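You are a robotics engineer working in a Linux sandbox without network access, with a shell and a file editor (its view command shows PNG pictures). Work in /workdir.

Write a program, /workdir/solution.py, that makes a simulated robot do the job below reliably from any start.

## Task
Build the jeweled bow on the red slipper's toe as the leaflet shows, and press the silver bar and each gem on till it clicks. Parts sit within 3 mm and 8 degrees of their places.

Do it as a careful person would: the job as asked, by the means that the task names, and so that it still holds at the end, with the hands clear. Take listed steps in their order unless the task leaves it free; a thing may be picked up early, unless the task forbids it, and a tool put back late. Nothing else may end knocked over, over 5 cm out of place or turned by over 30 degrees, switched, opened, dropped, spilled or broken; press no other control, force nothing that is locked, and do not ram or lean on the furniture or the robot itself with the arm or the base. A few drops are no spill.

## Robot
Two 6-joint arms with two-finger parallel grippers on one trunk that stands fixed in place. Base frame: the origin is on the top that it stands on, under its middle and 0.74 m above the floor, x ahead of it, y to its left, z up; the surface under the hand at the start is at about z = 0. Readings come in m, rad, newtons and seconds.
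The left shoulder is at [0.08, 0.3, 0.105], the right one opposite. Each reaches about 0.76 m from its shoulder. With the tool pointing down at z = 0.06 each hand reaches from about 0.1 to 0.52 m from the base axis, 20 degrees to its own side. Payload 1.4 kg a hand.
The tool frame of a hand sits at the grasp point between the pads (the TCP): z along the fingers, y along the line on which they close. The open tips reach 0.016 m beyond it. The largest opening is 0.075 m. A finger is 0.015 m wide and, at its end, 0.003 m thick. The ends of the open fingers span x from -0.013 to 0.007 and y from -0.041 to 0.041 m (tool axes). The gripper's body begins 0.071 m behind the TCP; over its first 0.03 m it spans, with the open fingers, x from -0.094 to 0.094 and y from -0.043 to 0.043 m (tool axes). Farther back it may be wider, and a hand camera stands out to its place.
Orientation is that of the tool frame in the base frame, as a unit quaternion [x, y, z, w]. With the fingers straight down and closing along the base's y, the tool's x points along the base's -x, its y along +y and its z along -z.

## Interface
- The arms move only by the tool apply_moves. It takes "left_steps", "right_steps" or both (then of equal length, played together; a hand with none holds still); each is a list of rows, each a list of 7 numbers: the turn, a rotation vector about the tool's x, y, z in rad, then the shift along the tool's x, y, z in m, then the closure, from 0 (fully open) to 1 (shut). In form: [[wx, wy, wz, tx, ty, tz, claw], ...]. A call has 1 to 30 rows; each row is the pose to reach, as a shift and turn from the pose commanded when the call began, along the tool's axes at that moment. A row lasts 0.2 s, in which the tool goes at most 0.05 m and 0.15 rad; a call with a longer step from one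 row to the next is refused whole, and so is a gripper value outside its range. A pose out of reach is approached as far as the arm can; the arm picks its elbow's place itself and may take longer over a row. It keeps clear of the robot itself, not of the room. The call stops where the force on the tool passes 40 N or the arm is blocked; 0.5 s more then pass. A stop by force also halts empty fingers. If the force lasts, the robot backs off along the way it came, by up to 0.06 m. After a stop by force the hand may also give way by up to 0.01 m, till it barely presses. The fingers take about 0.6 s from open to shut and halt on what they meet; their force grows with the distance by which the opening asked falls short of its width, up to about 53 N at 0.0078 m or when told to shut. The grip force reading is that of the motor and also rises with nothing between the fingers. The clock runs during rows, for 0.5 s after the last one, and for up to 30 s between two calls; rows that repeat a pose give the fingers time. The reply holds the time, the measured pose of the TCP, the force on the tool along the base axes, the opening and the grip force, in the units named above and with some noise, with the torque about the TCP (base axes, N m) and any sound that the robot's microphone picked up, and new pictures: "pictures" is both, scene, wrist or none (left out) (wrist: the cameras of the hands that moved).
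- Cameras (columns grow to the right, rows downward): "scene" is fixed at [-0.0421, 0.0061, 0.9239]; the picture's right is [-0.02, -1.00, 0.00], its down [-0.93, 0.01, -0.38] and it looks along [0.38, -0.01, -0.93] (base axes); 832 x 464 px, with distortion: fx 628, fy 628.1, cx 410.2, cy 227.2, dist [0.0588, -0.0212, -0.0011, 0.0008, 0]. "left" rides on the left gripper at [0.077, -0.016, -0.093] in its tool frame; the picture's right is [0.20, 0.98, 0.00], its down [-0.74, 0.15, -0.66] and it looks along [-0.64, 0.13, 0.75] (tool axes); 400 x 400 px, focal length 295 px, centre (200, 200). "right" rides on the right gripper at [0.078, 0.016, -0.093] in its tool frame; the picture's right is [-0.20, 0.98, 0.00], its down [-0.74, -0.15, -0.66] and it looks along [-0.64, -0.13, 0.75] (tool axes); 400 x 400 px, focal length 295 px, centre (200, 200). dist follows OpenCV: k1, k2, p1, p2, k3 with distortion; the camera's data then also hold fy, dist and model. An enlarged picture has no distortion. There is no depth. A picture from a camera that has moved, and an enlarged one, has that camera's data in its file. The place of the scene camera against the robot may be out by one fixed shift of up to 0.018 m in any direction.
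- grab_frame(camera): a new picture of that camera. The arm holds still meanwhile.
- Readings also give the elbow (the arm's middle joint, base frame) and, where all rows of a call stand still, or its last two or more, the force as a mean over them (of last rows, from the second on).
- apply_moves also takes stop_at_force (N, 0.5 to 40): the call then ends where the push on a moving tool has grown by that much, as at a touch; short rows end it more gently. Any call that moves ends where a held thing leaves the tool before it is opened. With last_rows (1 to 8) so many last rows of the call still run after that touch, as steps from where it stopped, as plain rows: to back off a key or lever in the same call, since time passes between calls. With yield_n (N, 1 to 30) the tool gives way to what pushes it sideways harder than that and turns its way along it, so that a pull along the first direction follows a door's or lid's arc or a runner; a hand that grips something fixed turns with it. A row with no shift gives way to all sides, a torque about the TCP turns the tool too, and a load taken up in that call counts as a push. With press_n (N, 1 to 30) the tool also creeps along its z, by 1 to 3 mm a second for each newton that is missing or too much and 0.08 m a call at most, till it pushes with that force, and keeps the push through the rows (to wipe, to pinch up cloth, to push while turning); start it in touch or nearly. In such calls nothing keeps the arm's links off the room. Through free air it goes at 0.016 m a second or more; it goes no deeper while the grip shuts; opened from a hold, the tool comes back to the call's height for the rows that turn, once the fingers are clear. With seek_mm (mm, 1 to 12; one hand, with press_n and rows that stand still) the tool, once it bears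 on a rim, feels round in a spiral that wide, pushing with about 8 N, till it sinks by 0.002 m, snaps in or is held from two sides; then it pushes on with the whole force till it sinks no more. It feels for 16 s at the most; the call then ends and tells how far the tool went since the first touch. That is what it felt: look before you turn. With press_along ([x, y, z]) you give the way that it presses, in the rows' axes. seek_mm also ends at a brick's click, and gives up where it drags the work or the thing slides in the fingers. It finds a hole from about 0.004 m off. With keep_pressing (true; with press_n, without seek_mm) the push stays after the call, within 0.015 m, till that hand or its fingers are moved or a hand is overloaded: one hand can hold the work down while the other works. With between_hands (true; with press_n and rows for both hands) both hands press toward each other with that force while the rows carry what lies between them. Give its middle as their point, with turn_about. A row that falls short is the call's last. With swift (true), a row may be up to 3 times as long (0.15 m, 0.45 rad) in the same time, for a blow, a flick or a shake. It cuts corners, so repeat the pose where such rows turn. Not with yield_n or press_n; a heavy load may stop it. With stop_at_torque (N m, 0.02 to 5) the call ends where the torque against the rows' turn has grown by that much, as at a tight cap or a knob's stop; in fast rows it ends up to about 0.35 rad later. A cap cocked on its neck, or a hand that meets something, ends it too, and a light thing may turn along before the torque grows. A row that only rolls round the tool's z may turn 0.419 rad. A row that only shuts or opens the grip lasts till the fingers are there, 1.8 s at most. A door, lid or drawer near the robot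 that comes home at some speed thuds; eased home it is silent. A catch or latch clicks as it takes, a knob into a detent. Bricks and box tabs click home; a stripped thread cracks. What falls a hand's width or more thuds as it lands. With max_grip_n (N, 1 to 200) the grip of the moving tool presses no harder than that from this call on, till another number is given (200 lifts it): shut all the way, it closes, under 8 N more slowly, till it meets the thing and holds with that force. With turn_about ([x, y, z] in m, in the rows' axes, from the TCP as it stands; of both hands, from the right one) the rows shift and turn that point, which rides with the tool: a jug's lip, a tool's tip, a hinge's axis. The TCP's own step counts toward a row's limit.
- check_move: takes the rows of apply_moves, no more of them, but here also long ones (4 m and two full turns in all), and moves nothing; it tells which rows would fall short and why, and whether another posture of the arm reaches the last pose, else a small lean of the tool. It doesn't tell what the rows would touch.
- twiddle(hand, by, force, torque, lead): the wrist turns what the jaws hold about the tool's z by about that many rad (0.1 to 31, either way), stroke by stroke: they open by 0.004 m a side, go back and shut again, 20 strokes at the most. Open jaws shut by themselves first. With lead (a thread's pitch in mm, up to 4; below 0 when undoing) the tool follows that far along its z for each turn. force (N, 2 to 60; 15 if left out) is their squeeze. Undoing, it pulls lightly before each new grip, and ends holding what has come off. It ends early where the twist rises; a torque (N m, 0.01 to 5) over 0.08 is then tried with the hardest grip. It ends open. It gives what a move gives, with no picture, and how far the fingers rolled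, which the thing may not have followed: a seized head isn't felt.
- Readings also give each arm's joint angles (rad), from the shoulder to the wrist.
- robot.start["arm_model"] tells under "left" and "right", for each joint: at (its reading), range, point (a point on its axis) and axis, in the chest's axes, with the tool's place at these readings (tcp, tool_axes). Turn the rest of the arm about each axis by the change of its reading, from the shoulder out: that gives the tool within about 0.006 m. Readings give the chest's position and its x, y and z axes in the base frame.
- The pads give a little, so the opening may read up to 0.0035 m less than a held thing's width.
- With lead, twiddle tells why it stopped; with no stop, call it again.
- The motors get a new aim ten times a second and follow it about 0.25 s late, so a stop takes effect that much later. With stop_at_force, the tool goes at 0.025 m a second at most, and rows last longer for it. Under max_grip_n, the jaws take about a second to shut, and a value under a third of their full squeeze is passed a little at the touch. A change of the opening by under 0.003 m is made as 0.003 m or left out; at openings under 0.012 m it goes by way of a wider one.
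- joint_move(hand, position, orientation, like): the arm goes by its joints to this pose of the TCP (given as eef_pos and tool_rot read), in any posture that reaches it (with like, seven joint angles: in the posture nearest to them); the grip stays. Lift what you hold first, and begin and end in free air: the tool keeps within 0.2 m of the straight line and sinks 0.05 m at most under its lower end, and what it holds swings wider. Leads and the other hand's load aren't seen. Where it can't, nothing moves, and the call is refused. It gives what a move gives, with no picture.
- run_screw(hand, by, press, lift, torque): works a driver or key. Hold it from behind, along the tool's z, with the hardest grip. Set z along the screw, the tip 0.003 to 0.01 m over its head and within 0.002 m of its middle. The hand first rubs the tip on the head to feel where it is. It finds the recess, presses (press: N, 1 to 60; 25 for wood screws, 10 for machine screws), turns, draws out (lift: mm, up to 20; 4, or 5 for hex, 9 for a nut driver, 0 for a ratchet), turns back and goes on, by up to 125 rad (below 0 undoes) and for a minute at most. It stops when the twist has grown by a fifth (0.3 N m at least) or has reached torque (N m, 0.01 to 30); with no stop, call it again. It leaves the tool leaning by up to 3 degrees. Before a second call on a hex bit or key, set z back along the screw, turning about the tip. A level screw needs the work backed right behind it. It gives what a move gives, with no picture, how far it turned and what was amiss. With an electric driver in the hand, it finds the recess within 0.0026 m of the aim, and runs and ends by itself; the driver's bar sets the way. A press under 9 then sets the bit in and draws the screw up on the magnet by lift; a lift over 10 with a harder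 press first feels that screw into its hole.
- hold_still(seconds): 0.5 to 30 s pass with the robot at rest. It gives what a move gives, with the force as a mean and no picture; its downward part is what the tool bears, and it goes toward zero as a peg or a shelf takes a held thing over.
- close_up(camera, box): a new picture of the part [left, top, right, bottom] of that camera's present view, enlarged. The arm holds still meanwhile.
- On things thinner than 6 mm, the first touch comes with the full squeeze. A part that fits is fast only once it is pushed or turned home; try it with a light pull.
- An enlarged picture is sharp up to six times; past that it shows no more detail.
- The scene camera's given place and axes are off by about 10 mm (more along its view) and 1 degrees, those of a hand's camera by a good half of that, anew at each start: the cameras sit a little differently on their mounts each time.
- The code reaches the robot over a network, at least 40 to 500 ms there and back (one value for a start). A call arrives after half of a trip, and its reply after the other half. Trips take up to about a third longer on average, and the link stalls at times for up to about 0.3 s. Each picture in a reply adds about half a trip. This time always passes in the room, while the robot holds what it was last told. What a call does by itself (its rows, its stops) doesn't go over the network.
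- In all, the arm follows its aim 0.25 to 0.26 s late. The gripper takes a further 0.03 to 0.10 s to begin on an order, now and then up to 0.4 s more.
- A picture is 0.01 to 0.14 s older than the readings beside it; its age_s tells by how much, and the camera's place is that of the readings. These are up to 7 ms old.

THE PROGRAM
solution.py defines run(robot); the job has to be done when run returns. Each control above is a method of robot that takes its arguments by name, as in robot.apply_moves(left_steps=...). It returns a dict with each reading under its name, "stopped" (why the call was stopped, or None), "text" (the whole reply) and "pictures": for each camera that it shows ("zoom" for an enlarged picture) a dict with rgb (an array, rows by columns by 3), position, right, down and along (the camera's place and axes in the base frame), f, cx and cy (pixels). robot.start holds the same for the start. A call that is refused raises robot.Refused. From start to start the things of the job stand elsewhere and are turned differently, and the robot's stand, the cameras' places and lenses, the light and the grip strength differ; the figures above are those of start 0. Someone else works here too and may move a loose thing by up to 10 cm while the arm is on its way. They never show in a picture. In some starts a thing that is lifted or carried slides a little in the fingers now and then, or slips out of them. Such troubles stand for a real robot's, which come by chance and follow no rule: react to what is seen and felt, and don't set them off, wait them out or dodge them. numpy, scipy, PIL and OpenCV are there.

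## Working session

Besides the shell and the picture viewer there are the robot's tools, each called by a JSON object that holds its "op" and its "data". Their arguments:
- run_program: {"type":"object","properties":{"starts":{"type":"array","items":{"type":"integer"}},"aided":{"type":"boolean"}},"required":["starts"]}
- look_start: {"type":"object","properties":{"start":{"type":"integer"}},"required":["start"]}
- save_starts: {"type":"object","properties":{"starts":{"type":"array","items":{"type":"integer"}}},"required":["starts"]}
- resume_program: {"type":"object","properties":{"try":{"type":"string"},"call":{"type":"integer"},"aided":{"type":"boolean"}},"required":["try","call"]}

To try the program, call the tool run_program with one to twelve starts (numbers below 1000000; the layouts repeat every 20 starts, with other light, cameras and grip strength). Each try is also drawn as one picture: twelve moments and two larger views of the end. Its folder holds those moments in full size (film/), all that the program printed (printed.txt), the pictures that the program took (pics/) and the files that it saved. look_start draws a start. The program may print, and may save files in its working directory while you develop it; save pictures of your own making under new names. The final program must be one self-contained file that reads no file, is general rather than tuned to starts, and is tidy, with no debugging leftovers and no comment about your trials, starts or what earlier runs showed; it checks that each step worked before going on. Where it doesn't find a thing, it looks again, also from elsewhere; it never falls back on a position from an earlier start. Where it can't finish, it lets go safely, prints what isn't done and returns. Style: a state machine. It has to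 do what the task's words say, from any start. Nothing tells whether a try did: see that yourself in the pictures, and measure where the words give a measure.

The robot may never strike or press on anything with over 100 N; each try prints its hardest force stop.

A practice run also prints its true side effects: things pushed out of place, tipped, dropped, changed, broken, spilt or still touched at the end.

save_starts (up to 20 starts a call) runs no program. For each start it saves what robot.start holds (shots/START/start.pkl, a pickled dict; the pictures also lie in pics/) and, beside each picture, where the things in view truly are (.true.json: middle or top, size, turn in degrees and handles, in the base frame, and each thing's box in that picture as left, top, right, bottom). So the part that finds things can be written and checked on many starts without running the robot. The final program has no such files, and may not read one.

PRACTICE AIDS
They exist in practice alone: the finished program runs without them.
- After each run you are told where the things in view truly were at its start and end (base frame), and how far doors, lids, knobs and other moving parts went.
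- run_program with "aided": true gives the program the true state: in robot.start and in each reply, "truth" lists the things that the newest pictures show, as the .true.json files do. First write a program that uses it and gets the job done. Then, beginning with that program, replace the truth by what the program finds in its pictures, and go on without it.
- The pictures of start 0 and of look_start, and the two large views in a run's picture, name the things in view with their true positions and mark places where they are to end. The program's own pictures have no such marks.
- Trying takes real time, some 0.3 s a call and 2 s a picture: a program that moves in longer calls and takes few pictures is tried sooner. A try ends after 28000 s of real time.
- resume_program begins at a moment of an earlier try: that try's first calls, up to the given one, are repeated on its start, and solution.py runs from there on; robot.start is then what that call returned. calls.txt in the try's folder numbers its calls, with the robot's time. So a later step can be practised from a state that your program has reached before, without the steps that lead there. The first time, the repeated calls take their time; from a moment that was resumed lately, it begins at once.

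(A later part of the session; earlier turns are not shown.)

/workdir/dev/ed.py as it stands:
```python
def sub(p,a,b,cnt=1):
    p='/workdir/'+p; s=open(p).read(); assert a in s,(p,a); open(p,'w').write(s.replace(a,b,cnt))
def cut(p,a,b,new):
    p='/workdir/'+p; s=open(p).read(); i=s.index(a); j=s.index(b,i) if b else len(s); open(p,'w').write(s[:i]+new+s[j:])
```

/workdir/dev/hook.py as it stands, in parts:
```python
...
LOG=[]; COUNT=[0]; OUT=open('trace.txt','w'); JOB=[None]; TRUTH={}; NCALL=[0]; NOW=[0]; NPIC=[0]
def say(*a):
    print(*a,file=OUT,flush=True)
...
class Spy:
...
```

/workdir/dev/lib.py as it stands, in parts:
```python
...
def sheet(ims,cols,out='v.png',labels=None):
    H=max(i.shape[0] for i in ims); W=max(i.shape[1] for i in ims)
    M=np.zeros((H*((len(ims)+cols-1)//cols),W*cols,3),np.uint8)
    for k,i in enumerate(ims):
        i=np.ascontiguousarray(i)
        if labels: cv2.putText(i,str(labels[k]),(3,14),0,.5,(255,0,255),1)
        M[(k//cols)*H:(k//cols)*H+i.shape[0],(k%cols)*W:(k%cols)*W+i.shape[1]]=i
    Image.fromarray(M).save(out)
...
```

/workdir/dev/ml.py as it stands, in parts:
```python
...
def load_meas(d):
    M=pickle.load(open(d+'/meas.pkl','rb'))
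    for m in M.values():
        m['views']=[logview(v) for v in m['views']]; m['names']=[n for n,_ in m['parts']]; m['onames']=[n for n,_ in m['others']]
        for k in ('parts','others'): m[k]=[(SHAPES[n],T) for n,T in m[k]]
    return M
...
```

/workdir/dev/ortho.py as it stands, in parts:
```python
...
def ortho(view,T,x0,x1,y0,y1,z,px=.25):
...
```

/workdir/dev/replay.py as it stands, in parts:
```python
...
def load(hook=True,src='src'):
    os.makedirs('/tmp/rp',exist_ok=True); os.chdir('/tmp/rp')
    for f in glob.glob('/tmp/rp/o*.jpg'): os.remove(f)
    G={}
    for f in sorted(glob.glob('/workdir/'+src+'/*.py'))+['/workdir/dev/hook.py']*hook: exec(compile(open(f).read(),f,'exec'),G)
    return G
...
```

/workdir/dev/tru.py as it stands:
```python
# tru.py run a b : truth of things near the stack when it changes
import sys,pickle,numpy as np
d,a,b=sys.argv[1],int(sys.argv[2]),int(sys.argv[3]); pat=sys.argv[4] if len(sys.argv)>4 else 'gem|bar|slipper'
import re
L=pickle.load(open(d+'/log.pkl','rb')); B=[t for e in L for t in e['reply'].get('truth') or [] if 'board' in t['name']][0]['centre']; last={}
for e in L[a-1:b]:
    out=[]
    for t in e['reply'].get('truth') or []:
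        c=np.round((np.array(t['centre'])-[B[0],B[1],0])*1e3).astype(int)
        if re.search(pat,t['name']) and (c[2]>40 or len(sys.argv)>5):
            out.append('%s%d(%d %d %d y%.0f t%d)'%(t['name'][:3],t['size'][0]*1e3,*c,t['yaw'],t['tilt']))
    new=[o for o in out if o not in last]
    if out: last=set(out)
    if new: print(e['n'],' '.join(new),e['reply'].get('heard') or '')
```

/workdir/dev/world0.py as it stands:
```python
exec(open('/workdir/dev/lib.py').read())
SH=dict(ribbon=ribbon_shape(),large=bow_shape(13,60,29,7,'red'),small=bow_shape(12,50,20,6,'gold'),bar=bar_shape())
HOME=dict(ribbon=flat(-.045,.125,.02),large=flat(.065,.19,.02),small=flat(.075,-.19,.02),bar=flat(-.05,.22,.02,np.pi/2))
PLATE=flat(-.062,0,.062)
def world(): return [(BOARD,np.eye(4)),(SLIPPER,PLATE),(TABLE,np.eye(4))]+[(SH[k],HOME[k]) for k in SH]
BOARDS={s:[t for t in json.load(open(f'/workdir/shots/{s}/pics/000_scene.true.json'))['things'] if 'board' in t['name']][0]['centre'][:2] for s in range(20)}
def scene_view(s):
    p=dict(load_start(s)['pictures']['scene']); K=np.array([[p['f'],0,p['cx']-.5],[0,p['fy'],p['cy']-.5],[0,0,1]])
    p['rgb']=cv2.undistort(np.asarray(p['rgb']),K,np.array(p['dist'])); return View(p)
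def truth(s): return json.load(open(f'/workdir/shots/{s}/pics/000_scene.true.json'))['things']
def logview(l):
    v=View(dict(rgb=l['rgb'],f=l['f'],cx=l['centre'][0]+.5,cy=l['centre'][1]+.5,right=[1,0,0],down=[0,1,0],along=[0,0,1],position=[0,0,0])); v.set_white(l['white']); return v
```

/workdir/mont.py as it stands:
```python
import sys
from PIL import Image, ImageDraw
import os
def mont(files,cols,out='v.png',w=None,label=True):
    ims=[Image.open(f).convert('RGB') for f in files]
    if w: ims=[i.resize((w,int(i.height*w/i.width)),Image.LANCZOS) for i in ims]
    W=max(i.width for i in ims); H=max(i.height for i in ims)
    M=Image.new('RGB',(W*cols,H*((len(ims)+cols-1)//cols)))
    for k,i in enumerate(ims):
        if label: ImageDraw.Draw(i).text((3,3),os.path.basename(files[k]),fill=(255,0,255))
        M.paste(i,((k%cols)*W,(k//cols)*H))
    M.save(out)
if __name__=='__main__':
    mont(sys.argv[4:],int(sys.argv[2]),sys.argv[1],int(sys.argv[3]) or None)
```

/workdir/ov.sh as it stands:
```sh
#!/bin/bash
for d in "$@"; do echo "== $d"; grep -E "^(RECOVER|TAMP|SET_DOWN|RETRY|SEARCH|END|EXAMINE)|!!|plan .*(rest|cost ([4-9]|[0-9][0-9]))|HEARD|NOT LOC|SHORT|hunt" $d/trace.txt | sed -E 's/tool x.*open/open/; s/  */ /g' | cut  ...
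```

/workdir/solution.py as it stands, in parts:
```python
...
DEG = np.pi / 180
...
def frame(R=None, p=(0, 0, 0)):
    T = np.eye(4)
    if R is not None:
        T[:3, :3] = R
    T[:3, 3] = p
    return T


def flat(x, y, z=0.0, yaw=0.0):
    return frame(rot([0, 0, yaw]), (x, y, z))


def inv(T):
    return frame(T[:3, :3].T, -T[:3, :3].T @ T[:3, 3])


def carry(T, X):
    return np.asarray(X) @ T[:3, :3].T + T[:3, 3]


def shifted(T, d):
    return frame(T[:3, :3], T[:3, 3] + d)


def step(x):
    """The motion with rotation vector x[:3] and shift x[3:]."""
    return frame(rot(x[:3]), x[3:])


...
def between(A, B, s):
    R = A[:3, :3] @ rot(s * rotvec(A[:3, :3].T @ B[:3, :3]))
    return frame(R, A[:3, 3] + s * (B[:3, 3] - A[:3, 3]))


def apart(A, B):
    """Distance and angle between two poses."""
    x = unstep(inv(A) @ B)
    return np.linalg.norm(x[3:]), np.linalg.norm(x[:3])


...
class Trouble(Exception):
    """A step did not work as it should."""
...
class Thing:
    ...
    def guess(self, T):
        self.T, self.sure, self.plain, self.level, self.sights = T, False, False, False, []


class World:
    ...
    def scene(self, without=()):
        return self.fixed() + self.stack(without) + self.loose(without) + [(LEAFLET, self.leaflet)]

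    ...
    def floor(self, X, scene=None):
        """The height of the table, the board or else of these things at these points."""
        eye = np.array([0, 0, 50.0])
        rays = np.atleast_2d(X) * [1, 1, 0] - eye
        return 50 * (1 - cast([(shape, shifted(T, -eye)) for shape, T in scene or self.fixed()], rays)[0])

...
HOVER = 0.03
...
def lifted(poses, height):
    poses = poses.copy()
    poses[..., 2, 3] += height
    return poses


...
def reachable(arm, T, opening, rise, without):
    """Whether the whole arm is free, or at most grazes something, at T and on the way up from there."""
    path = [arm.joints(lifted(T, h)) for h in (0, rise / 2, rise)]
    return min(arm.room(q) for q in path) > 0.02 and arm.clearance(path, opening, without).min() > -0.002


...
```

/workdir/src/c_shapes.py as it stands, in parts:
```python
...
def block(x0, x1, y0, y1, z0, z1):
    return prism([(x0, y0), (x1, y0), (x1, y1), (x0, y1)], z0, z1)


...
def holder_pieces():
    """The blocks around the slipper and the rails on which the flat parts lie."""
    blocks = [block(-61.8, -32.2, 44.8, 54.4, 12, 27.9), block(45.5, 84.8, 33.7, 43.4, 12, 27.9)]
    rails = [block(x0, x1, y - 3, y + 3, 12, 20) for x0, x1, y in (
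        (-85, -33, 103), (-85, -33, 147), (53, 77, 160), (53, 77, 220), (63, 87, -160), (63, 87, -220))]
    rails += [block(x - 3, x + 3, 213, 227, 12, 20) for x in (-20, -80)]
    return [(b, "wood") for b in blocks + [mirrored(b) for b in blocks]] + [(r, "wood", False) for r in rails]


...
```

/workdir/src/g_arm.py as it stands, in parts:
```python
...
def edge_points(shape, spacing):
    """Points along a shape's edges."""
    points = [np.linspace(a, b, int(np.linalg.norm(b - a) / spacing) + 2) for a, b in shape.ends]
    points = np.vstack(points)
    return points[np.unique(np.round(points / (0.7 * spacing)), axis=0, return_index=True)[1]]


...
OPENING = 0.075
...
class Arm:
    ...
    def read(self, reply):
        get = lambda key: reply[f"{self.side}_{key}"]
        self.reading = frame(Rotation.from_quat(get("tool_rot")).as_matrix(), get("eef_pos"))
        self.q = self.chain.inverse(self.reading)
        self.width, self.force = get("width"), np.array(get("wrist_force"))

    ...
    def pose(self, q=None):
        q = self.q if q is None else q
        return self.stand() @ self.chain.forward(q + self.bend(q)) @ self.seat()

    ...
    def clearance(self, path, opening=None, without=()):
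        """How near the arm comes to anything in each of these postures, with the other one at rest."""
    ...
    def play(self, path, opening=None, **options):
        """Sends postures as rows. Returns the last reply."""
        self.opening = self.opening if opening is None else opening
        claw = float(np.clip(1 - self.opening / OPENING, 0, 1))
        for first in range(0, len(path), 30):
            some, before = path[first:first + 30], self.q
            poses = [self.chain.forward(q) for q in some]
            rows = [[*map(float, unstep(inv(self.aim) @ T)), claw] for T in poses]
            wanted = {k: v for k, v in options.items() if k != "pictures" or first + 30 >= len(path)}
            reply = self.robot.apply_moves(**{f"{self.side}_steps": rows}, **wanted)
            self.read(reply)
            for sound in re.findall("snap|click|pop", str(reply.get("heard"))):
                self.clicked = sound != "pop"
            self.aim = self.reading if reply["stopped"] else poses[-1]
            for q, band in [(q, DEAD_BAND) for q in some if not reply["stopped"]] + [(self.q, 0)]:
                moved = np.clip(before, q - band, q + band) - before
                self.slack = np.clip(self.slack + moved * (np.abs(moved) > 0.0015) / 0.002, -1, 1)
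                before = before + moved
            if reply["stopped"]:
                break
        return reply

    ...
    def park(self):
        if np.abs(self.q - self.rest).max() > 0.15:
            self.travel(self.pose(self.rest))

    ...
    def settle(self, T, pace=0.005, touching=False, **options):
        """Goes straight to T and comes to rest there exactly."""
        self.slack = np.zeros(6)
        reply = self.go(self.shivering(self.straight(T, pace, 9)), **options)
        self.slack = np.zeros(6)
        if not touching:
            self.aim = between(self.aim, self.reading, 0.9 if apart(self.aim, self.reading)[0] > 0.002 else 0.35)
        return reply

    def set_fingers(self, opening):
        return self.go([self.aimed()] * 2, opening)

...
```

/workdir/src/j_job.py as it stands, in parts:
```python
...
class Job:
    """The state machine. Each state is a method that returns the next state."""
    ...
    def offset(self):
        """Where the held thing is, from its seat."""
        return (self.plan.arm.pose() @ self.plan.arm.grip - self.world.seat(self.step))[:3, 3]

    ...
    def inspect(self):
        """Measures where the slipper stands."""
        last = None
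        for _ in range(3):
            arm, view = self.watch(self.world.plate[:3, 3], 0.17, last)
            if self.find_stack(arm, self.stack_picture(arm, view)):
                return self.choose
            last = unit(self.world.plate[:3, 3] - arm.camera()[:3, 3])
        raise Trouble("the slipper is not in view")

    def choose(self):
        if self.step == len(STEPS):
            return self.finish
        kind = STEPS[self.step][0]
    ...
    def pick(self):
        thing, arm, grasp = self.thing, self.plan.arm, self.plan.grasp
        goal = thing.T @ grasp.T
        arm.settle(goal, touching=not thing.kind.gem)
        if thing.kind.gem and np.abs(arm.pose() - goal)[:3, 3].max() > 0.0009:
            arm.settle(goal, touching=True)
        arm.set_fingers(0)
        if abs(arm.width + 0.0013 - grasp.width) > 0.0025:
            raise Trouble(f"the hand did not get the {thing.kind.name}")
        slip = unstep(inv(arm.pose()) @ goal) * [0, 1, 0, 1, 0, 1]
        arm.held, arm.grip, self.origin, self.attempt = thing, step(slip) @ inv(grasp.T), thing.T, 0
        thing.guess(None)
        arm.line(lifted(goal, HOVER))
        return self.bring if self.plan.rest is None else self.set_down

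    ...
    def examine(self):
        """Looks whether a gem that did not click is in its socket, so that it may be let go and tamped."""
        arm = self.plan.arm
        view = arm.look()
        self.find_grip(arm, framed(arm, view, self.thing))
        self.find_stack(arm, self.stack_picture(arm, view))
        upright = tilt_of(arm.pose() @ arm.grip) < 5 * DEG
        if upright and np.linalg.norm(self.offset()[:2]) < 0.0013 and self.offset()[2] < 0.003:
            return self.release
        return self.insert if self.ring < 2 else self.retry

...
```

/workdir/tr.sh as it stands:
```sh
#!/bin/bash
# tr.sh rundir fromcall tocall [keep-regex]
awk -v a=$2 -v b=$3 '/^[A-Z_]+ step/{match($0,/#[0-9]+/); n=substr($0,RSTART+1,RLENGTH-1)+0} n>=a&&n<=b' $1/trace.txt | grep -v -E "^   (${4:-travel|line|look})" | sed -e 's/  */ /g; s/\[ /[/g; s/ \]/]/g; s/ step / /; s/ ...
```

```bash
cd /workdir && ./tr.sh runs/021_start119 168 192 xxx;  python3 dev/tru.py runs/021_start119 168 192 gem all | cut -c1-200; ./tr.sh runs/020_start1 188 204 xxx
```

```text
PRESS 6 #168
 push #169 [-0.6 0.0 -1.4 -0.1 0.1 -0.2] F [-1. -0.4 10.1] w 12.3 
 push #170 [-0.7 0.2 -2.3 -0.2 -0. -0.1] F [-0.3 -0.5 16.6] w 12.3 snap
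 push #171 [0.3 -0.0 -0.7 -0.1 -0.3 -0.2] F [-2.5 1. -0.8] w 12.3 
RELEASE 6 #171
 line #173 l to [-64.5 -15.3 130.7] off [-1.6 0.7 -4.5 0.2 0.7 -0.1] F [-0.5 0.7 -1.7] w 21.3 
LOCATE 7 #173
 travel #174 l to [57.4 106.3 81.6] off [-4.3 -1.5 1.2 0.4 0.3 -0.5] F [-5.2 -2. -1.4] w 50.4 
 look o067 left 0.9 173 moved [-0.0 -0.0 0.2 -0.0 -0.0 0.0] 
 travel #175 l to [51.6 109.2 81.6] off [0.8 -2.9 -2.0 -0.6 0.3 -0.8] F [1. 0.5 -1.6] w 50.4 
 look o068 left 1.0 235 moved [-0.1 -0.5 -0.0 -0.0 0.0 0.0] 
 gem_pose blue gem 1 mid [-23.1 118.8 17.8] tilt 0 az 0 miss 0.2 lead 0.50
 thing o069 blue gem 0.9 180 moved [0.1 -0.1 0. -0.0 -0. 0.5] at [-23.0 118.7 17.8] tilt 0 yaw 1
THINK 7 #176
 plan left cost 0.0 tool x [-0.2 -0.9 0.] z [0. -0. -1.] open 23 seat x [-0.0 -1. 0.] 0.5s
APPROACH 7 #176
 travel #177 l to [-23.0 118.7 62.4] off [0.3 0.6 -0.8 0.5 0.5 -0.6] F [3.9 0.3 0.1] w 22.4 
 look o070 left 1.0 141 moved [-0.1 -0.0 -0. -0.0 -0.0 -0.0] 
 gem_pose blue gem 2 mid [-23. 118.9 18.2] tilt 0 az 0 miss 0.2 lead 0.45
 thing o071 blue gem 0.9 194 moved [0.2 0.4 0.0 -0.0 -0.0 0.0] at [-22.7 119.4 17.8] tilt 0 yaw 0
PICK 7 #179
 settle #180 l to [-22.7 119.4 32.4] off [0.9 0.2 3.8 -0.0 -0.4 -0.0] F [-2.6 0.4 1.6] w 22.4 
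 settle #181 l to [-22.7 119.4 32.4] off [0.9 0.4 3.7 -0.0 -0.4 0.0] F [0.6 0.8 5.4] w 22.4 
 line #183 l to [-22.7 119.4 62.4] off [-2.5 -0.5 -9.3 -0.4 1.2 -0.0] F [0.4 -0.3 -2.1] w 11.2 
BRING 7 #183
 travel #184 l to [-62.8 40.7 133.2] off [3.4 1.0 -3.8 -0.3 0.1 -0.2] F [2.7 2.2 1.8] w 11.2 
ALIGN 7 #184
 settle #185 l to [-62.8 40.7 118.2] off [-0.3 -0.0 -4.0 0.0 0.5 0.1] F [1.4 0.6 -0.7] w 11.2 
 look o072 left 0.8 66 moved [-0.4 0.6 0.2 0.1 -0. 0.0] 
 held o073 0.6 123 moved [0.3 -0.0 0. 0. -0.7 1.1] at [1.6 -0.0 23.2]
 held o074 0.6 111 moved [0.0 -0.0 0.2 -0.8 -1.7 28.9] at [1.3 -0.0 23.4]
 stack o075 0.7 156 plate [-63.5 2.5 -1.1]
 settle #188 l to [-62.8 41.6 113.2] off [-0.4 0.1 -0.0 -0.2 0.1 -0.1] F [0. -0.9 0.] w 11.2 
INSERT 7 #188
 feel #189 r 0.7 [-0.6 0.3 -0.9 0.3 0.0 -0.2] F [-0.3 -0.2 1.]
PRESS 7 #189
 push #190 [-0.6 -0.0 -1.0 0.0 0.5 -0.1] F [0.8 0.9 10.1] w 11.2 
 push #191 [-1.4 -0.5 -2.5 0.2 0.8 -0.5] F [0. 3.2 17.1] w 11.2 snap
 push #192 [0.4 -1.3 -0.6 -0.2 0.2 -0.4] F [4.9 1.1 3.4] w 11.2 
RELEASE 7 #192
 line #194 l to [-62.8 41.6 133.2] off [-0.6 -0.3 -3.8 0.1 0.4 -0.5] F [-0.3 -0.1 -2.4] w 20.3 
168 squ16(-64 2 92 y179 t0) rou14(-63 22 92 y-77 t0) rou14(-64 -17 94 y-166 t2) rou13(-14 -230 21 y-70 t0) rou13(-23 118 18 y-60 t0) 
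169 rou14(-64 -17 93 y-166 t2) 
170 squ16(-64 2 92 y178 t0) snap
172 rou14(-64 -17 92 y-166 t0) 
182 rou13(-22 119 18 y-60 t1) 
183 rou13(-27 118 36 y-60 t1) 
184 rou13(-60 41 113 y-47 t0) 
185 rou13(-64 40 97 y-46 t1) 
188 rou13(-64 39 96 y-45 t1) 
189 rou14(-64 -17 92 y-167 t0) rou13(-63 39 93 y-45 t0) 
190 rou13(-63 39 93 y-46 t1) 
191 rou14(-64 22 92 y-77 t0) rou13(-63 39 92 y-46 t1) snap
192 rou14(-63 22 92 y-77 t0) 
LOCATE 8 #189
 travel #190 l to [-55.7 134.5 196.4] off [-0.9 0.1 -1.7 -0.0 0.0 0.3] F [-2. -0.3 -3.2] w 20.5 
 travel #191 r to [-132.7 -206.1 75.7] off [3.3 -1.2 3.9 0.3 -0.8 -0.9] F [-0.5 -0.4 2.1] w 50.5 
 look o074 right 0.9 231 moved [0.4 -0.0 0.1 -0.0 0.0 -0.1] 
 gem_pose blue gem 1 mid [-127.9 -196.4 6.2] tilt 90 az -168 miss 0.2 lead 0.69
 thing o075 blue gem 0.8 168 moved [0.1 -0.2 0. 0. 0.0 -0.8] at [-127.8 -196.6 6.2] tilt 90 yaw -79
THINK 8 #192
 plan right cost 6.3 tool x [-0.7 -0.1 -0.6] z [0.6 0.1 -0.7] open 21 rest [-69.5 -236.5 17.2] tilt 15 0.7s
APPROACH 8 #192
 travel #193 r to [-137.7 -198.5 46.8] off [-0.4 -0.6 -3.0 -0.8 0.5 0.5] F [2.6 3. 0.6] w 20.5 
 look o076 right 0.8 221 moved [-0.0 -0.5 -0.2 0.0 0.0 -0.0] 
 gem_pose blue gem 2 mid [-128.0 -196.6 6.6] tilt 90 az -168 miss 0.2 lead 0.76
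 thing o077 blue gem 0.9 219 moved [0.4 -0.0 0.0 0.0 -0.0 -0.8] at [-127.6 -196.6 6.3] tilt 90 yaw -79
PICK 8 #194
 settle #195 r to [-137.5 -198.5 16.8] off [0.9 0.4 3.8 0.2 -0.5 0.2] F [-3.1 -0.8 3.4] w 20.5 
 settle #196 r to [-137.5 -198.5 16.8] off [0.6 1.0 3.1 -0.0 -0.6 0.0] F [-3.4 -1.4 4.7] w 20.5 
 line #198 r to [-137.5 -198.5 46.8] off [-0.7 -2.7 -9.6 -1.1 0.5 -0.2] F [-1. -0.5 -1.9] w 11.2 
SET_DOWN 8 #198
 travel #199 r to [-67.4 -244.3 67.0] off [0.2 -0.1 -3.4 -0.6 -0.8 0.5] F [-1.4 0.2 0.4] w 11.2 
 look o078 right 1.0 250 moved [-0. -0.1 -0.0 0.0 0.0 0.1] 
 held o079 0.9 189 moved [0.9 0.1 0.1 -1.2 -0.1 -0.3] at [-3.7 0.1 21.0]
 settle #201 r to [-67.4 -244.3 35.6] off [-0.2 0.1 -1.3 0.4 0.6 -0.4] F [0. -0.4 2.6] w 11.2 
 line #203 r to [-67.4 -244.3 67.0] off [-2.9 -0.8 -8.8 0.1 1.4 -0.4] F [-0.5 -0.5 -2.2] w 20.5 
LOCATE 8 #203
 travel #204 r to [-77. -227.1 90.4] off [-0.4 -1.7 -5.2 0.1 0.7 -1.0] F [-2. -2.5 -2.] w 50.2 
 look o080 right 0.9 248 moved [-0.1 0.4 0.2 0.0 0. 0.0] 
 gem_pose blue gem 1 mid [-70.7 -235.6 21.1] tilt 0 az 0 miss 0.2 lead 0.37
 thing o081 blue gem 0.9 205 moved [-0.0 0.0 0.0 0.0 0.0 -1.6] at [-70.8 -235.6 21.1] tilt 0 yaw -2
```

```bash
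cd /workdir && python3 mont.py v.png 2 600 runs/021_start119/o068_look.jpg runs/021_start119/o070_look.jpg; cat dev/ortho.py | head -30; cat dev/ml.py
```

```text
exec(open('/workdir/dev/ml.py').read())
def ortho(view,T,x0,x1,y0,y1,z,px=.25):
    xs,ys=np.arange(x1,x0,-px),np.arange(y1,y0,-px)
    uv=view.project(carry(T,grid(xs*MM,ys*MM,[z*MM]))).reshape(len(xs),len(ys),2)
    im=np.ascontiguousarray(np.clip(sample(view.rgb,uv)*view.holds(uv)[...,None]*1.3,0,255).astype(np.uint8))
    for x in range(int(np.ceil(x0/10))*10,x1,10):
        r=min(int((x1-x)/px),im.shape[0]-1); im[r,::6]=(0,255,255); cv2.putText(im,str(x),(0,r),0,.4,(255,255,0))
    for y in range(int(np.ceil(y0/10))*10,y1,10):
        c=int((y1-y)/px); im[::6,min(c,im.shape[1]-1)]=(0,255,255); cv2.putText(im,str(y),(c,12),0,.35,(255,255,0))
    return im
if __name__=='__main__':
    ims=[]
    Ms=[load_meas('runs/015_start9'),load_meas('runs/013_start9')]
    for box,after in (((-100,-10,80,170),(13,12)),((30,100,135,245),(24,21)),((40,110,-240,-140),(36,30)),((-105,5,190,250),(38,39))):
        c=[]
        for M,a in zip(Ms,after):
            for n,m in M.items():
                if m['tag']=='look' and n>=a:
                    v=m['views'][0]; T=m['out']; X=carry(T,grid(np.array(box[:2])*MM,np.array(box[2:])*MM,[.02]))
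                    sc=[(s,T@P) for s,P in m['parts']]+m['others']
                    G=carry(T,grid(np.linspace(*box[:2],6)*MM,np.linspace(*box[2:],6)*MM,[.021]))
                    vis=(cast(sc,unit(G))[0]>np.linalg.norm(G,axis=1))&v.holds(v.project(G))&(G[:,2]>0)
                    c.append((-vis.mean()*4+np.linalg.norm(X.mean(0))*10,n,v,T))
        c.sort(key=lambda x:x[0]); print([(round(x[0],1),x[1]) for x in c[:3]])
        ims+=[ortho(v,T,*box,20) for _,_,v,T in c[:2]]
    sheet(ims,4)
# re-run logged measurements
exec(open('/workdir/dev/world0.py').read())
np.set_printoptions(precision=2)
SHAPES=dict(BOARD=BOARD,TABLE=TABLE,SLIPPER=SLIPPER,LEAFLET=LEAFLET,PALM=PALM,F0=FINGERS[0],F1=FINGERS[1],RIBBON=RIBBON.shape,LARGE_BOW=LARGE_BOW.shape,SMALL_BOW=SMALL_BOW.shape,BAR=BAR.shape,RED_GEM=RED_GEM.shape,GREEN_GEM=GREEN_GEM.shape,BLUE_GEM=BLUE_GEM.shape)
def load_meas(d):
    M=pickle.load(open(d+'/meas.pkl','rb'))
    for m in M.values():
        m['views']=[logview(v) for v in m['views']]; m['names']=[n for n,_ in m['parts']]; m['onames']=[n for n,_ in m['others']]
        for k in ('parts','others'): m[k]=[(SHAPES[n],T) for n,T in m[k]]
    return M
def dv(A,B): return np.r_[(A[:3,3]-B[:3,3])*1e3,rotvec(A[:3,:3]@B[:3,:3].T)/DEG]
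def alone(m,name,prior):
    k=m['names'].index(name); s,P=m['parts'][k]; T=m['out']@P
    others=m['others']+[(s2,m['out']@P2) for j,(s2,P2) in enumerate(m['parts']) if j!=k]
    f=measure(m['views'],T,prior,[(s,np.eye(4))],others); return f,dv(inv(m['out'])@f.T,P)
```

View /workdir/v.png

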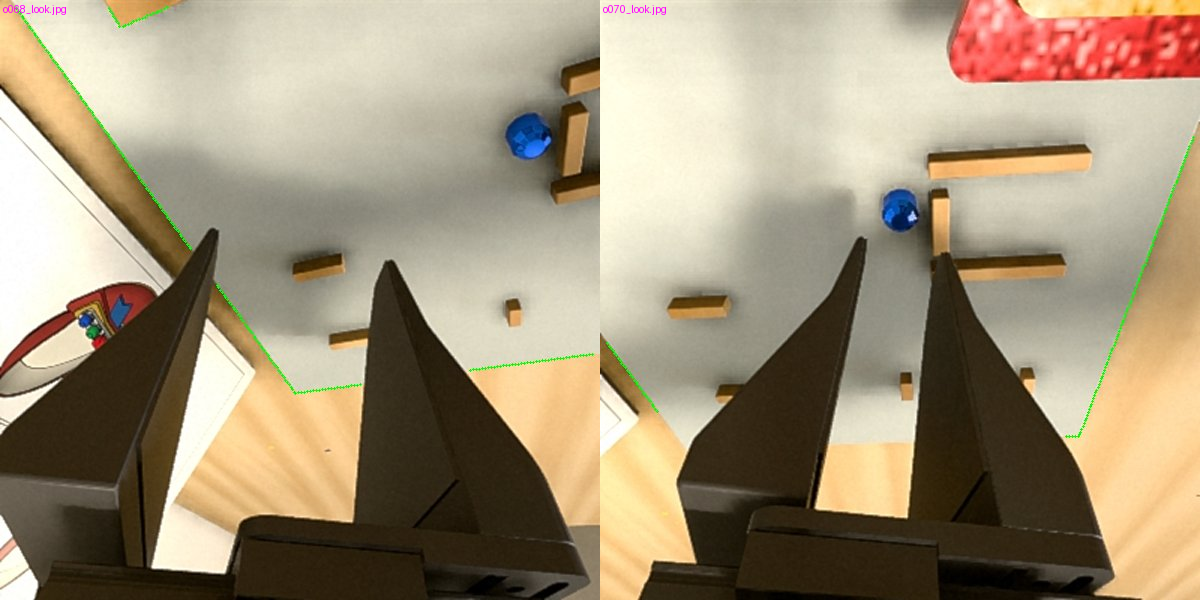

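```bash
cd /workdir && cat > dev/t17.py <<'EOF'
src=open('/workdir/dev/ortho.py').read().split("if __name__")[0]; exec(src)
M=load_meas('runs/021_start119'); ims=[]
for n in (68,70):
    m=M[n]; ims.append(ortho(m['views'][0],m['out'],-100,0,80,170,20,.2))
sheet(ims,2)
EOF
python3 dev/t17.py; grep -n "def sheet" -A8 dev/lib.py
```

```text
17:def sheet(ims,cols,out='v.png',labels=None):
18-    H=max(i.shape[0] for i in ims); W=max(i.shape[1] for i in ims)
19-    M=np.zeros((H*((len(ims)+cols-1)//cols),W*cols,3),np.uint8)
20-    for k,i in enumerate(ims):
21-        i=np.ascontiguousarray(i)
22-        if labels: cv2.putText(i,str(labels[k]),(3,14),0,.5,(255,0,255),1)
23-        M[(k//cols)*H:(k//cols)*H+i.shape[0],(k%cols)*W:(k%cols)*W+i.shape[1]]=i
24-    Image.fromarray(M).save(out)
25-def wire(im,view,shape,T,scale=2,col=(0,255,255)):
```

View /workdir/v.png

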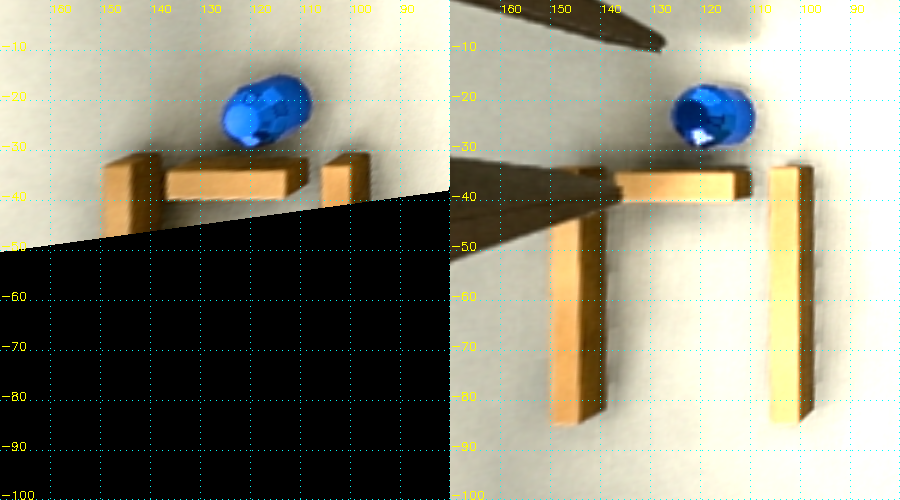

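```bash
cd /workdir && cat > dev/dist.py <<'EOF'
# things that jumped while no hand was near, and slides in the fingers
import sys,pickle,glob,re,numpy as np
for d in sum((sorted(glob.glob(p)) for p in sys.argv[1:]),[]):
    L=pickle.load(open(d+'/log.pkl','rb')); st=pickle.load(open(d+'/start.pkl','rb'))
    if 'truth' not in st: continue
    seq=[(0,st)]+[(e['n'],e['reply']) for e in L]
    B=[t for _,r in seq for t in r.get('truth') or [] if 'board' in t['name']][0]['centre']; B=np.array([B[0],B[1],0])
    known=[]; hands=[]; out=[]
    for n,r in seq:
        if 'left_eef_pos' in r: hands.append((n,np.array([r['left_eef_pos'],r['right_eef_pos']])))
        for t in r.get('truth') or []:
            key=t['name']+'%d'%round(max(t['size'])*1e3); c=np.array(t['centre'])
            if any(k==key and np.linalg.norm(c-p)<.004 for k,p,_ in known): continue
            near=min([np.linalg.norm(h-c,axis=1).min() for m,h in hands[-3:]] or [9])
            if n and near>.05 and c[2]<.06: out.append('#%d %s %s y%.0f t%.0f'%(n,key,((c-B)*1e3).round().astype(int),t['yaw'],t['tilt']))
            known.append((key,c,n))
    print(d,'; '.join(out))
    for l in open(d+'/trace.txt'):
        m=re.match(r'\s+held (o\d+) ([\d.]+) \d+ moved \[(.*?)\]',l)
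        if m:
            v=np.array(m[3].split(),float)
            if float(m[2])>.7 and (np.abs(v[:3]).max()>2.5 or np.abs(v[3:5]).max()>5): print('    ',l.strip()[:110])
EOF
python3 dev/dist.py 'runs/018*' 'runs/019*' 'runs/020*' 'runs/021*' | cut -c1-330
```

```text
runs/018_start12 
runs/018_start4 #407 round gem13 [-71 130  19] y-90 t101; #408 round gem13 [-69 136  18] y-98 t92
     held o039 0.88 184 moved [ 0.3  -0.12 -0.82 -0.32  7.99 -0.52] at [ 1.27 -0.12 18.96]
     held o063 0.94 186 moved [ 1.22 -0.17 -0.73 -0.11  7.55  0.43] at [ 2.33  0.11 20.03]
     held o140 0.75 99 moved [ 0.37 -0.12 -0.67  2.16  6.94  2.61] at [-1.06 -0.12 18.  ]
     held o162 0.74 104 moved [-0.31  0.06 -1.19  0.34 11.23 -0.43] at [-0.72 -6.19 13.09]
runs/019_start0 
runs/019_start12 
runs/020_start1 
     held o060 0.94 142 moved [ -1.2   -0.05  -1.21 -21.43  -4.57   3.43] at [ 4.38 -0.05 11.18]
runs/020_start11 
runs/020_start13 
runs/020_start15 
runs/020_start5 #4 round gem13 [-126 -204    6] y-102 t180
     held o068 0.73 81 moved [ 0.26  0.04 -0.33  1.3   5.59  1.2 ] at [ 0.77  0.04 20.55]
runs/020_start8 
runs/021_start102 #5 round gem13 [ 82 -66  18] y-171 t0; #79 square gem16 [ 12 156  18] y-70 t0
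runs/021_start103 #4 round gem14 [ -48 -241   21] y155 t0; #4 round gem13 [  40 -293    6] y-155 t0
runs/021_start104 #211 flat glitter slipper227 [-4  1 48] y-88 t0
runs/021_start106 
runs/021_start107 
runs/021_start109 
runs/021_start110 #4 round gem14 [ -31 -331    6] y179 t0; #7 round gem13 [-127 -203    6] y-100 t0
runs/021_start114 #4 round gem14 [ -80 -243   21] y87 t0
runs/021_start116 
runs/021_start117 
runs/021_start118 
runs/021_start119 #27 round gem13 [-23 118  18] y-60 t0
     held o046 0.81 130 moved [ 4.32 -0.62 -5.04 -2.14  2.26 -4.94] at [ 4.91 -0.57 14.71]
     held o050 0.78 129 moved [ 2.1  -0.34 -3.84  2.78 -0.87  8.33] at [ 4.37 -0.28 15.58]
```

```bash
cd /workdir && grep -n -i -B8 -A3 "left the\|slip" runs/015_start9/trace.txt | cut -c1-220 | head -40; python3 - <<'EOF'
import pickle
L=pickle.load(open('/workdir/runs/015_start9/log.pkl','rb'))
for e in L:
    if e['reply'].get('stopped'): print(e['n'],len(list(e['args'].values())[0]),e['reply']['text'][:900])
EOF
```

```text
119-APPROACH step 3 #69 t 176
120-   travel #70 l to [-50.  220.   66.8] off [-1.59 -5.26  1.45 -0.79  0.12 -1.19] F [-3.  -2.5  0.1] w 29.8 
121-   look o036 left 1.00 142 moved [ 0.67 -1.07  0.18 -0.25 -0.17  0.  ] 
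122-   thing o037 silver bar 0.87 217 moved [ 0.63 -0.01 -0.04  0.    0.07  0.17] at [-49.37 219.99  23.96] tilt 0 yaw 90
123-PICK step 3 #71 t 181
124-   settle #72 l to [-49.35 219.99  36.76] off [ 0.34 -0.07  1.58 -0.05 -0.23 -0.09] F [0.8 0.6 0.3] w 29.8 
125-   line #74 l to [-49.35 219.99  66.76] off [-1.66 -1.43 -7.62 -0.63  0.66 -0.09] F [-0.6  0.3 -3. ] w 19.0 
126-BRING step 3 #74 t 188
127:   #75 HEARD None STOPPED stopped in row 15 (left hand): the held thing left the tool; the commanded pose is now the measured one w 0.0
128:  !! Trouble('the left arm was stopped: stopped in row 15 (left hand): the held thing left the tool; the commanded pose is now the measured one')
129-RECOVER step 3 #75 t 192
130-LOCATE step 3 #76 t 193
131-   travel #77 l to [-35.55  71.28 107.53] off [-0.13  0.3  -0.31 -0.36  0.76  0.81] F [3.7 0.1 1.2] w 49.7 
75 24 t: 192.2
left_eef_pos: [0.3254, 0.3333, 0.115]
left_tool_rot: [0.459, 0.888, 0.008, 0.009]
left_wrist_force: [-0.2, 0.2, -0.9]
left_wrist_torque: [0.02, 0.01, 0.0]
left_width: 0.0
left_grip_force: 41.5
left_joint angles: [0.012, 0.051, 0.0, 1.813, 1.255, 1.578, -0.942]
left_elbow: [0.0931, 0.2999, 0.369]
right_eef_pos: [0.3068, -0.2967, 0.1922]
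right_tool_rot: [-0.002, 0.998, 0.004, 0.066]
right_wrist_force: [0.6, -0.5, -0.1]
right_wrist_torque: [0.0, 0.01, -0.04]
right_width: 0.075
right_grip_force: 0.1
right_joint angles: [0.007, -0.016, 0.0, 1.557, 1.47, 1.562, 0.003]
right_elbow: [0.0761, -0.2999, 0.3689]
left joints allow a turn about the tool's z of: [1.047, -3.142]
chest position: [0.0, 0.0001, 0.1051]
chest axes: [[1.0, 0.0, 0.0], [0.0, 1.0, 0.0], [0.0, 0.0, 1.0]]
stopped in row 15 (left hand): the held thing left the tool; the commanded pose is now the measured one
```

```bash
cd /workdir && cat > /tmp/e.py <<'EOF'
exec(open('/workdir/dev/ed.py').read())
sub('src/c_shapes.py',"""    rails += [block(x - 3, x + 3, 213, 227, 12, 20) for x in (-20, -80)]
""","""    rails += [block(x - 3, x + 3, y0, y1, 12, 20) for x, y0, y1 in ((-20, 213, 227), (-80, 213, 227), (-37, 113, 137))]
""")
sub('src/g_arm.py',"""            self.aim = between(self.aim, self.reading, 0.9 if apart(self.aim, self.reading)[0] > 0.002 else 0.35)
""","""            miss = apart(self.aim, self.reading)[0] ** 2
            self.aim = between(self.aim, self.reading, miss / (miss + 0.0012 ** 2))
""")
sub('src/j_job.py',"""        arm.settle(goal, touching=not thing.kind.gem)
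        if thing.kind.gem and np.abs(arm.pose() - goal)[:3, 3].max() > 0.0009:
            arm.settle(goal, touching=True)
        arm.set_fingers(0)
""","""        for _ in range(3):
            arm.settle(lifted(goal, 0.012))
            arm.settle(goal, touching=True)
            miss = np.abs(arm.pose() - goal)[:3, 3].max()
            if miss < (0.0012 if thing.kind.gem else 0.002):
                break
        if miss > 0.0045:
            raise Trouble(f"the fingers do not get round the {thing.kind.name}")
        arm.set_fingers(0)
""")
sub('src/j_job.py',"< 5 * DEG\n        if upright and np.linalg.norm(self.offset()[:2]) < 0.0013","< 7 * DEG\n        if upright and np.linalg.norm(self.offset()[:2]) < 0.0018")
EOF
python3 /tmp/e.py
cat > dev/inject.py <<'EOF'

# ---- dev fault injection
import os, zlib
P_DROP=0.4; P_MOVE=0.3; P_SLIDE=0.15
RNG=[None]; DROP=[None]; DONE=set(); MOVING=[None]
_getattr=Spy.__getattr__
def _spy(self,name):
    g=_getattr(self,name)
    if name!='apply_moves': return g
    def h(**k):
        key=[x for x in k if x.endswith('_steps')][0]; rows=k[key]
        if DROP[0] is None or len(rows)<3: return g(**k)
        n=max(1,int(DROP[0]*len(rows))); DROP[0]=None; side=key[:-6]
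        r=g(**{key:rows[:n]}); claw=1-(r[side+'_width']+.008)/OPENING
        g(**{key:[[0]*6+[claw]]*2}); r=dict(g(**{key:[[0]*6+[1]]*3}))
        r['stopped']='the held thing left the tool (injected)'; LOG[-1]['reply']['stopped']=r['stopped']; say('   INJECT drop at row',n,'of',len(rows)); return r
    return h
Spy.__getattr__=_spy
_bring=Job.bring
def bring(self):
    if ('drop',self.step) not in DONE:
        DONE.add(('drop',self.step)); u=RNG[0].random()
        if u<P_DROP: DROP[0]=RNG[0].uniform(.05,1)
        elif u<P_DROP+P_SLIDE:
            x=RNG[0].normal(size=6)*[0,5*DEG,0,.002,0,.0015]; a=self.plan.arm; c=frame(None,(0,0,.013)); a.grip=c@step(x)@inv(c)@a.grip; say('   INJECT slide',x[1]/DEG,x[3:]*1e3)
    return _bring(self)
Job.bring=bring
_think=Job.think
def think(self):
    nxt=_think(self); th=self.thing
    if self.step<4 and ('move',self.step) not in DONE:
        DONE.add(('move',self.step))
        if RNG[0].random()<P_MOVE:
            arm,g=self.plan.arm,self.plan.grasp
            for _ in range(300):
                a,r=RNG[0].uniform(0,6.28),RNG[0].uniform(.03,.1); T=shifted(th.T,[r*np.cos(a),r*np.sin(a),0])@flat(0,0,0,RNG[0].normal()*.15)
                X=carry(T,edge_points(th.shape,.006)); h=self.world.floor(X,self.world.scene([th]))
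                if np.ptp(h)>.001 or h.max()>.016: continue
                T[2,3]=h.max()+.001
                if self.world.clearance(carry(lifted(T,.005),edge_points(th.shape,.006)),0,[th])>.004 and reachable(arm,T@g.T,g.opening,HOVER,[th]):
                    self.plan.rest=T; MOVING[0]=th.T; say('   INJECT move to',T[:3,3]*1e3); break
    return nxt
Job.think=think
_set_down=Job.set_down
def set_down(self):
    nxt=_set_down(self)
    if MOVING[0] is None: return nxt
    self.thing.guess(MOVING[0]); self.thing.level=True; self.thing.tried=[]; MOVING[0]=None; self.setbacks=0
    self.plan.arm.park(); return self.choose
Job.set_down=set_down
_run=run
def run(robot):
    seed=zlib.crc32(np.asarray(robot.start['pictures']['scene']['rgb']).tobytes()); RNG[0]=np.random.default_rng(seed); say('seed',seed,os.getcwd()); _run(robot)
EOF
sed -i 's/|!!|plan/|!!|INJECT|plan/' ov.sh; python3 build.py src/*.py dev/hook.py dev/inject.py; python3 -c "
import ast;ast.parse(open('solution.py').read())"
```

```text
(no output)
```

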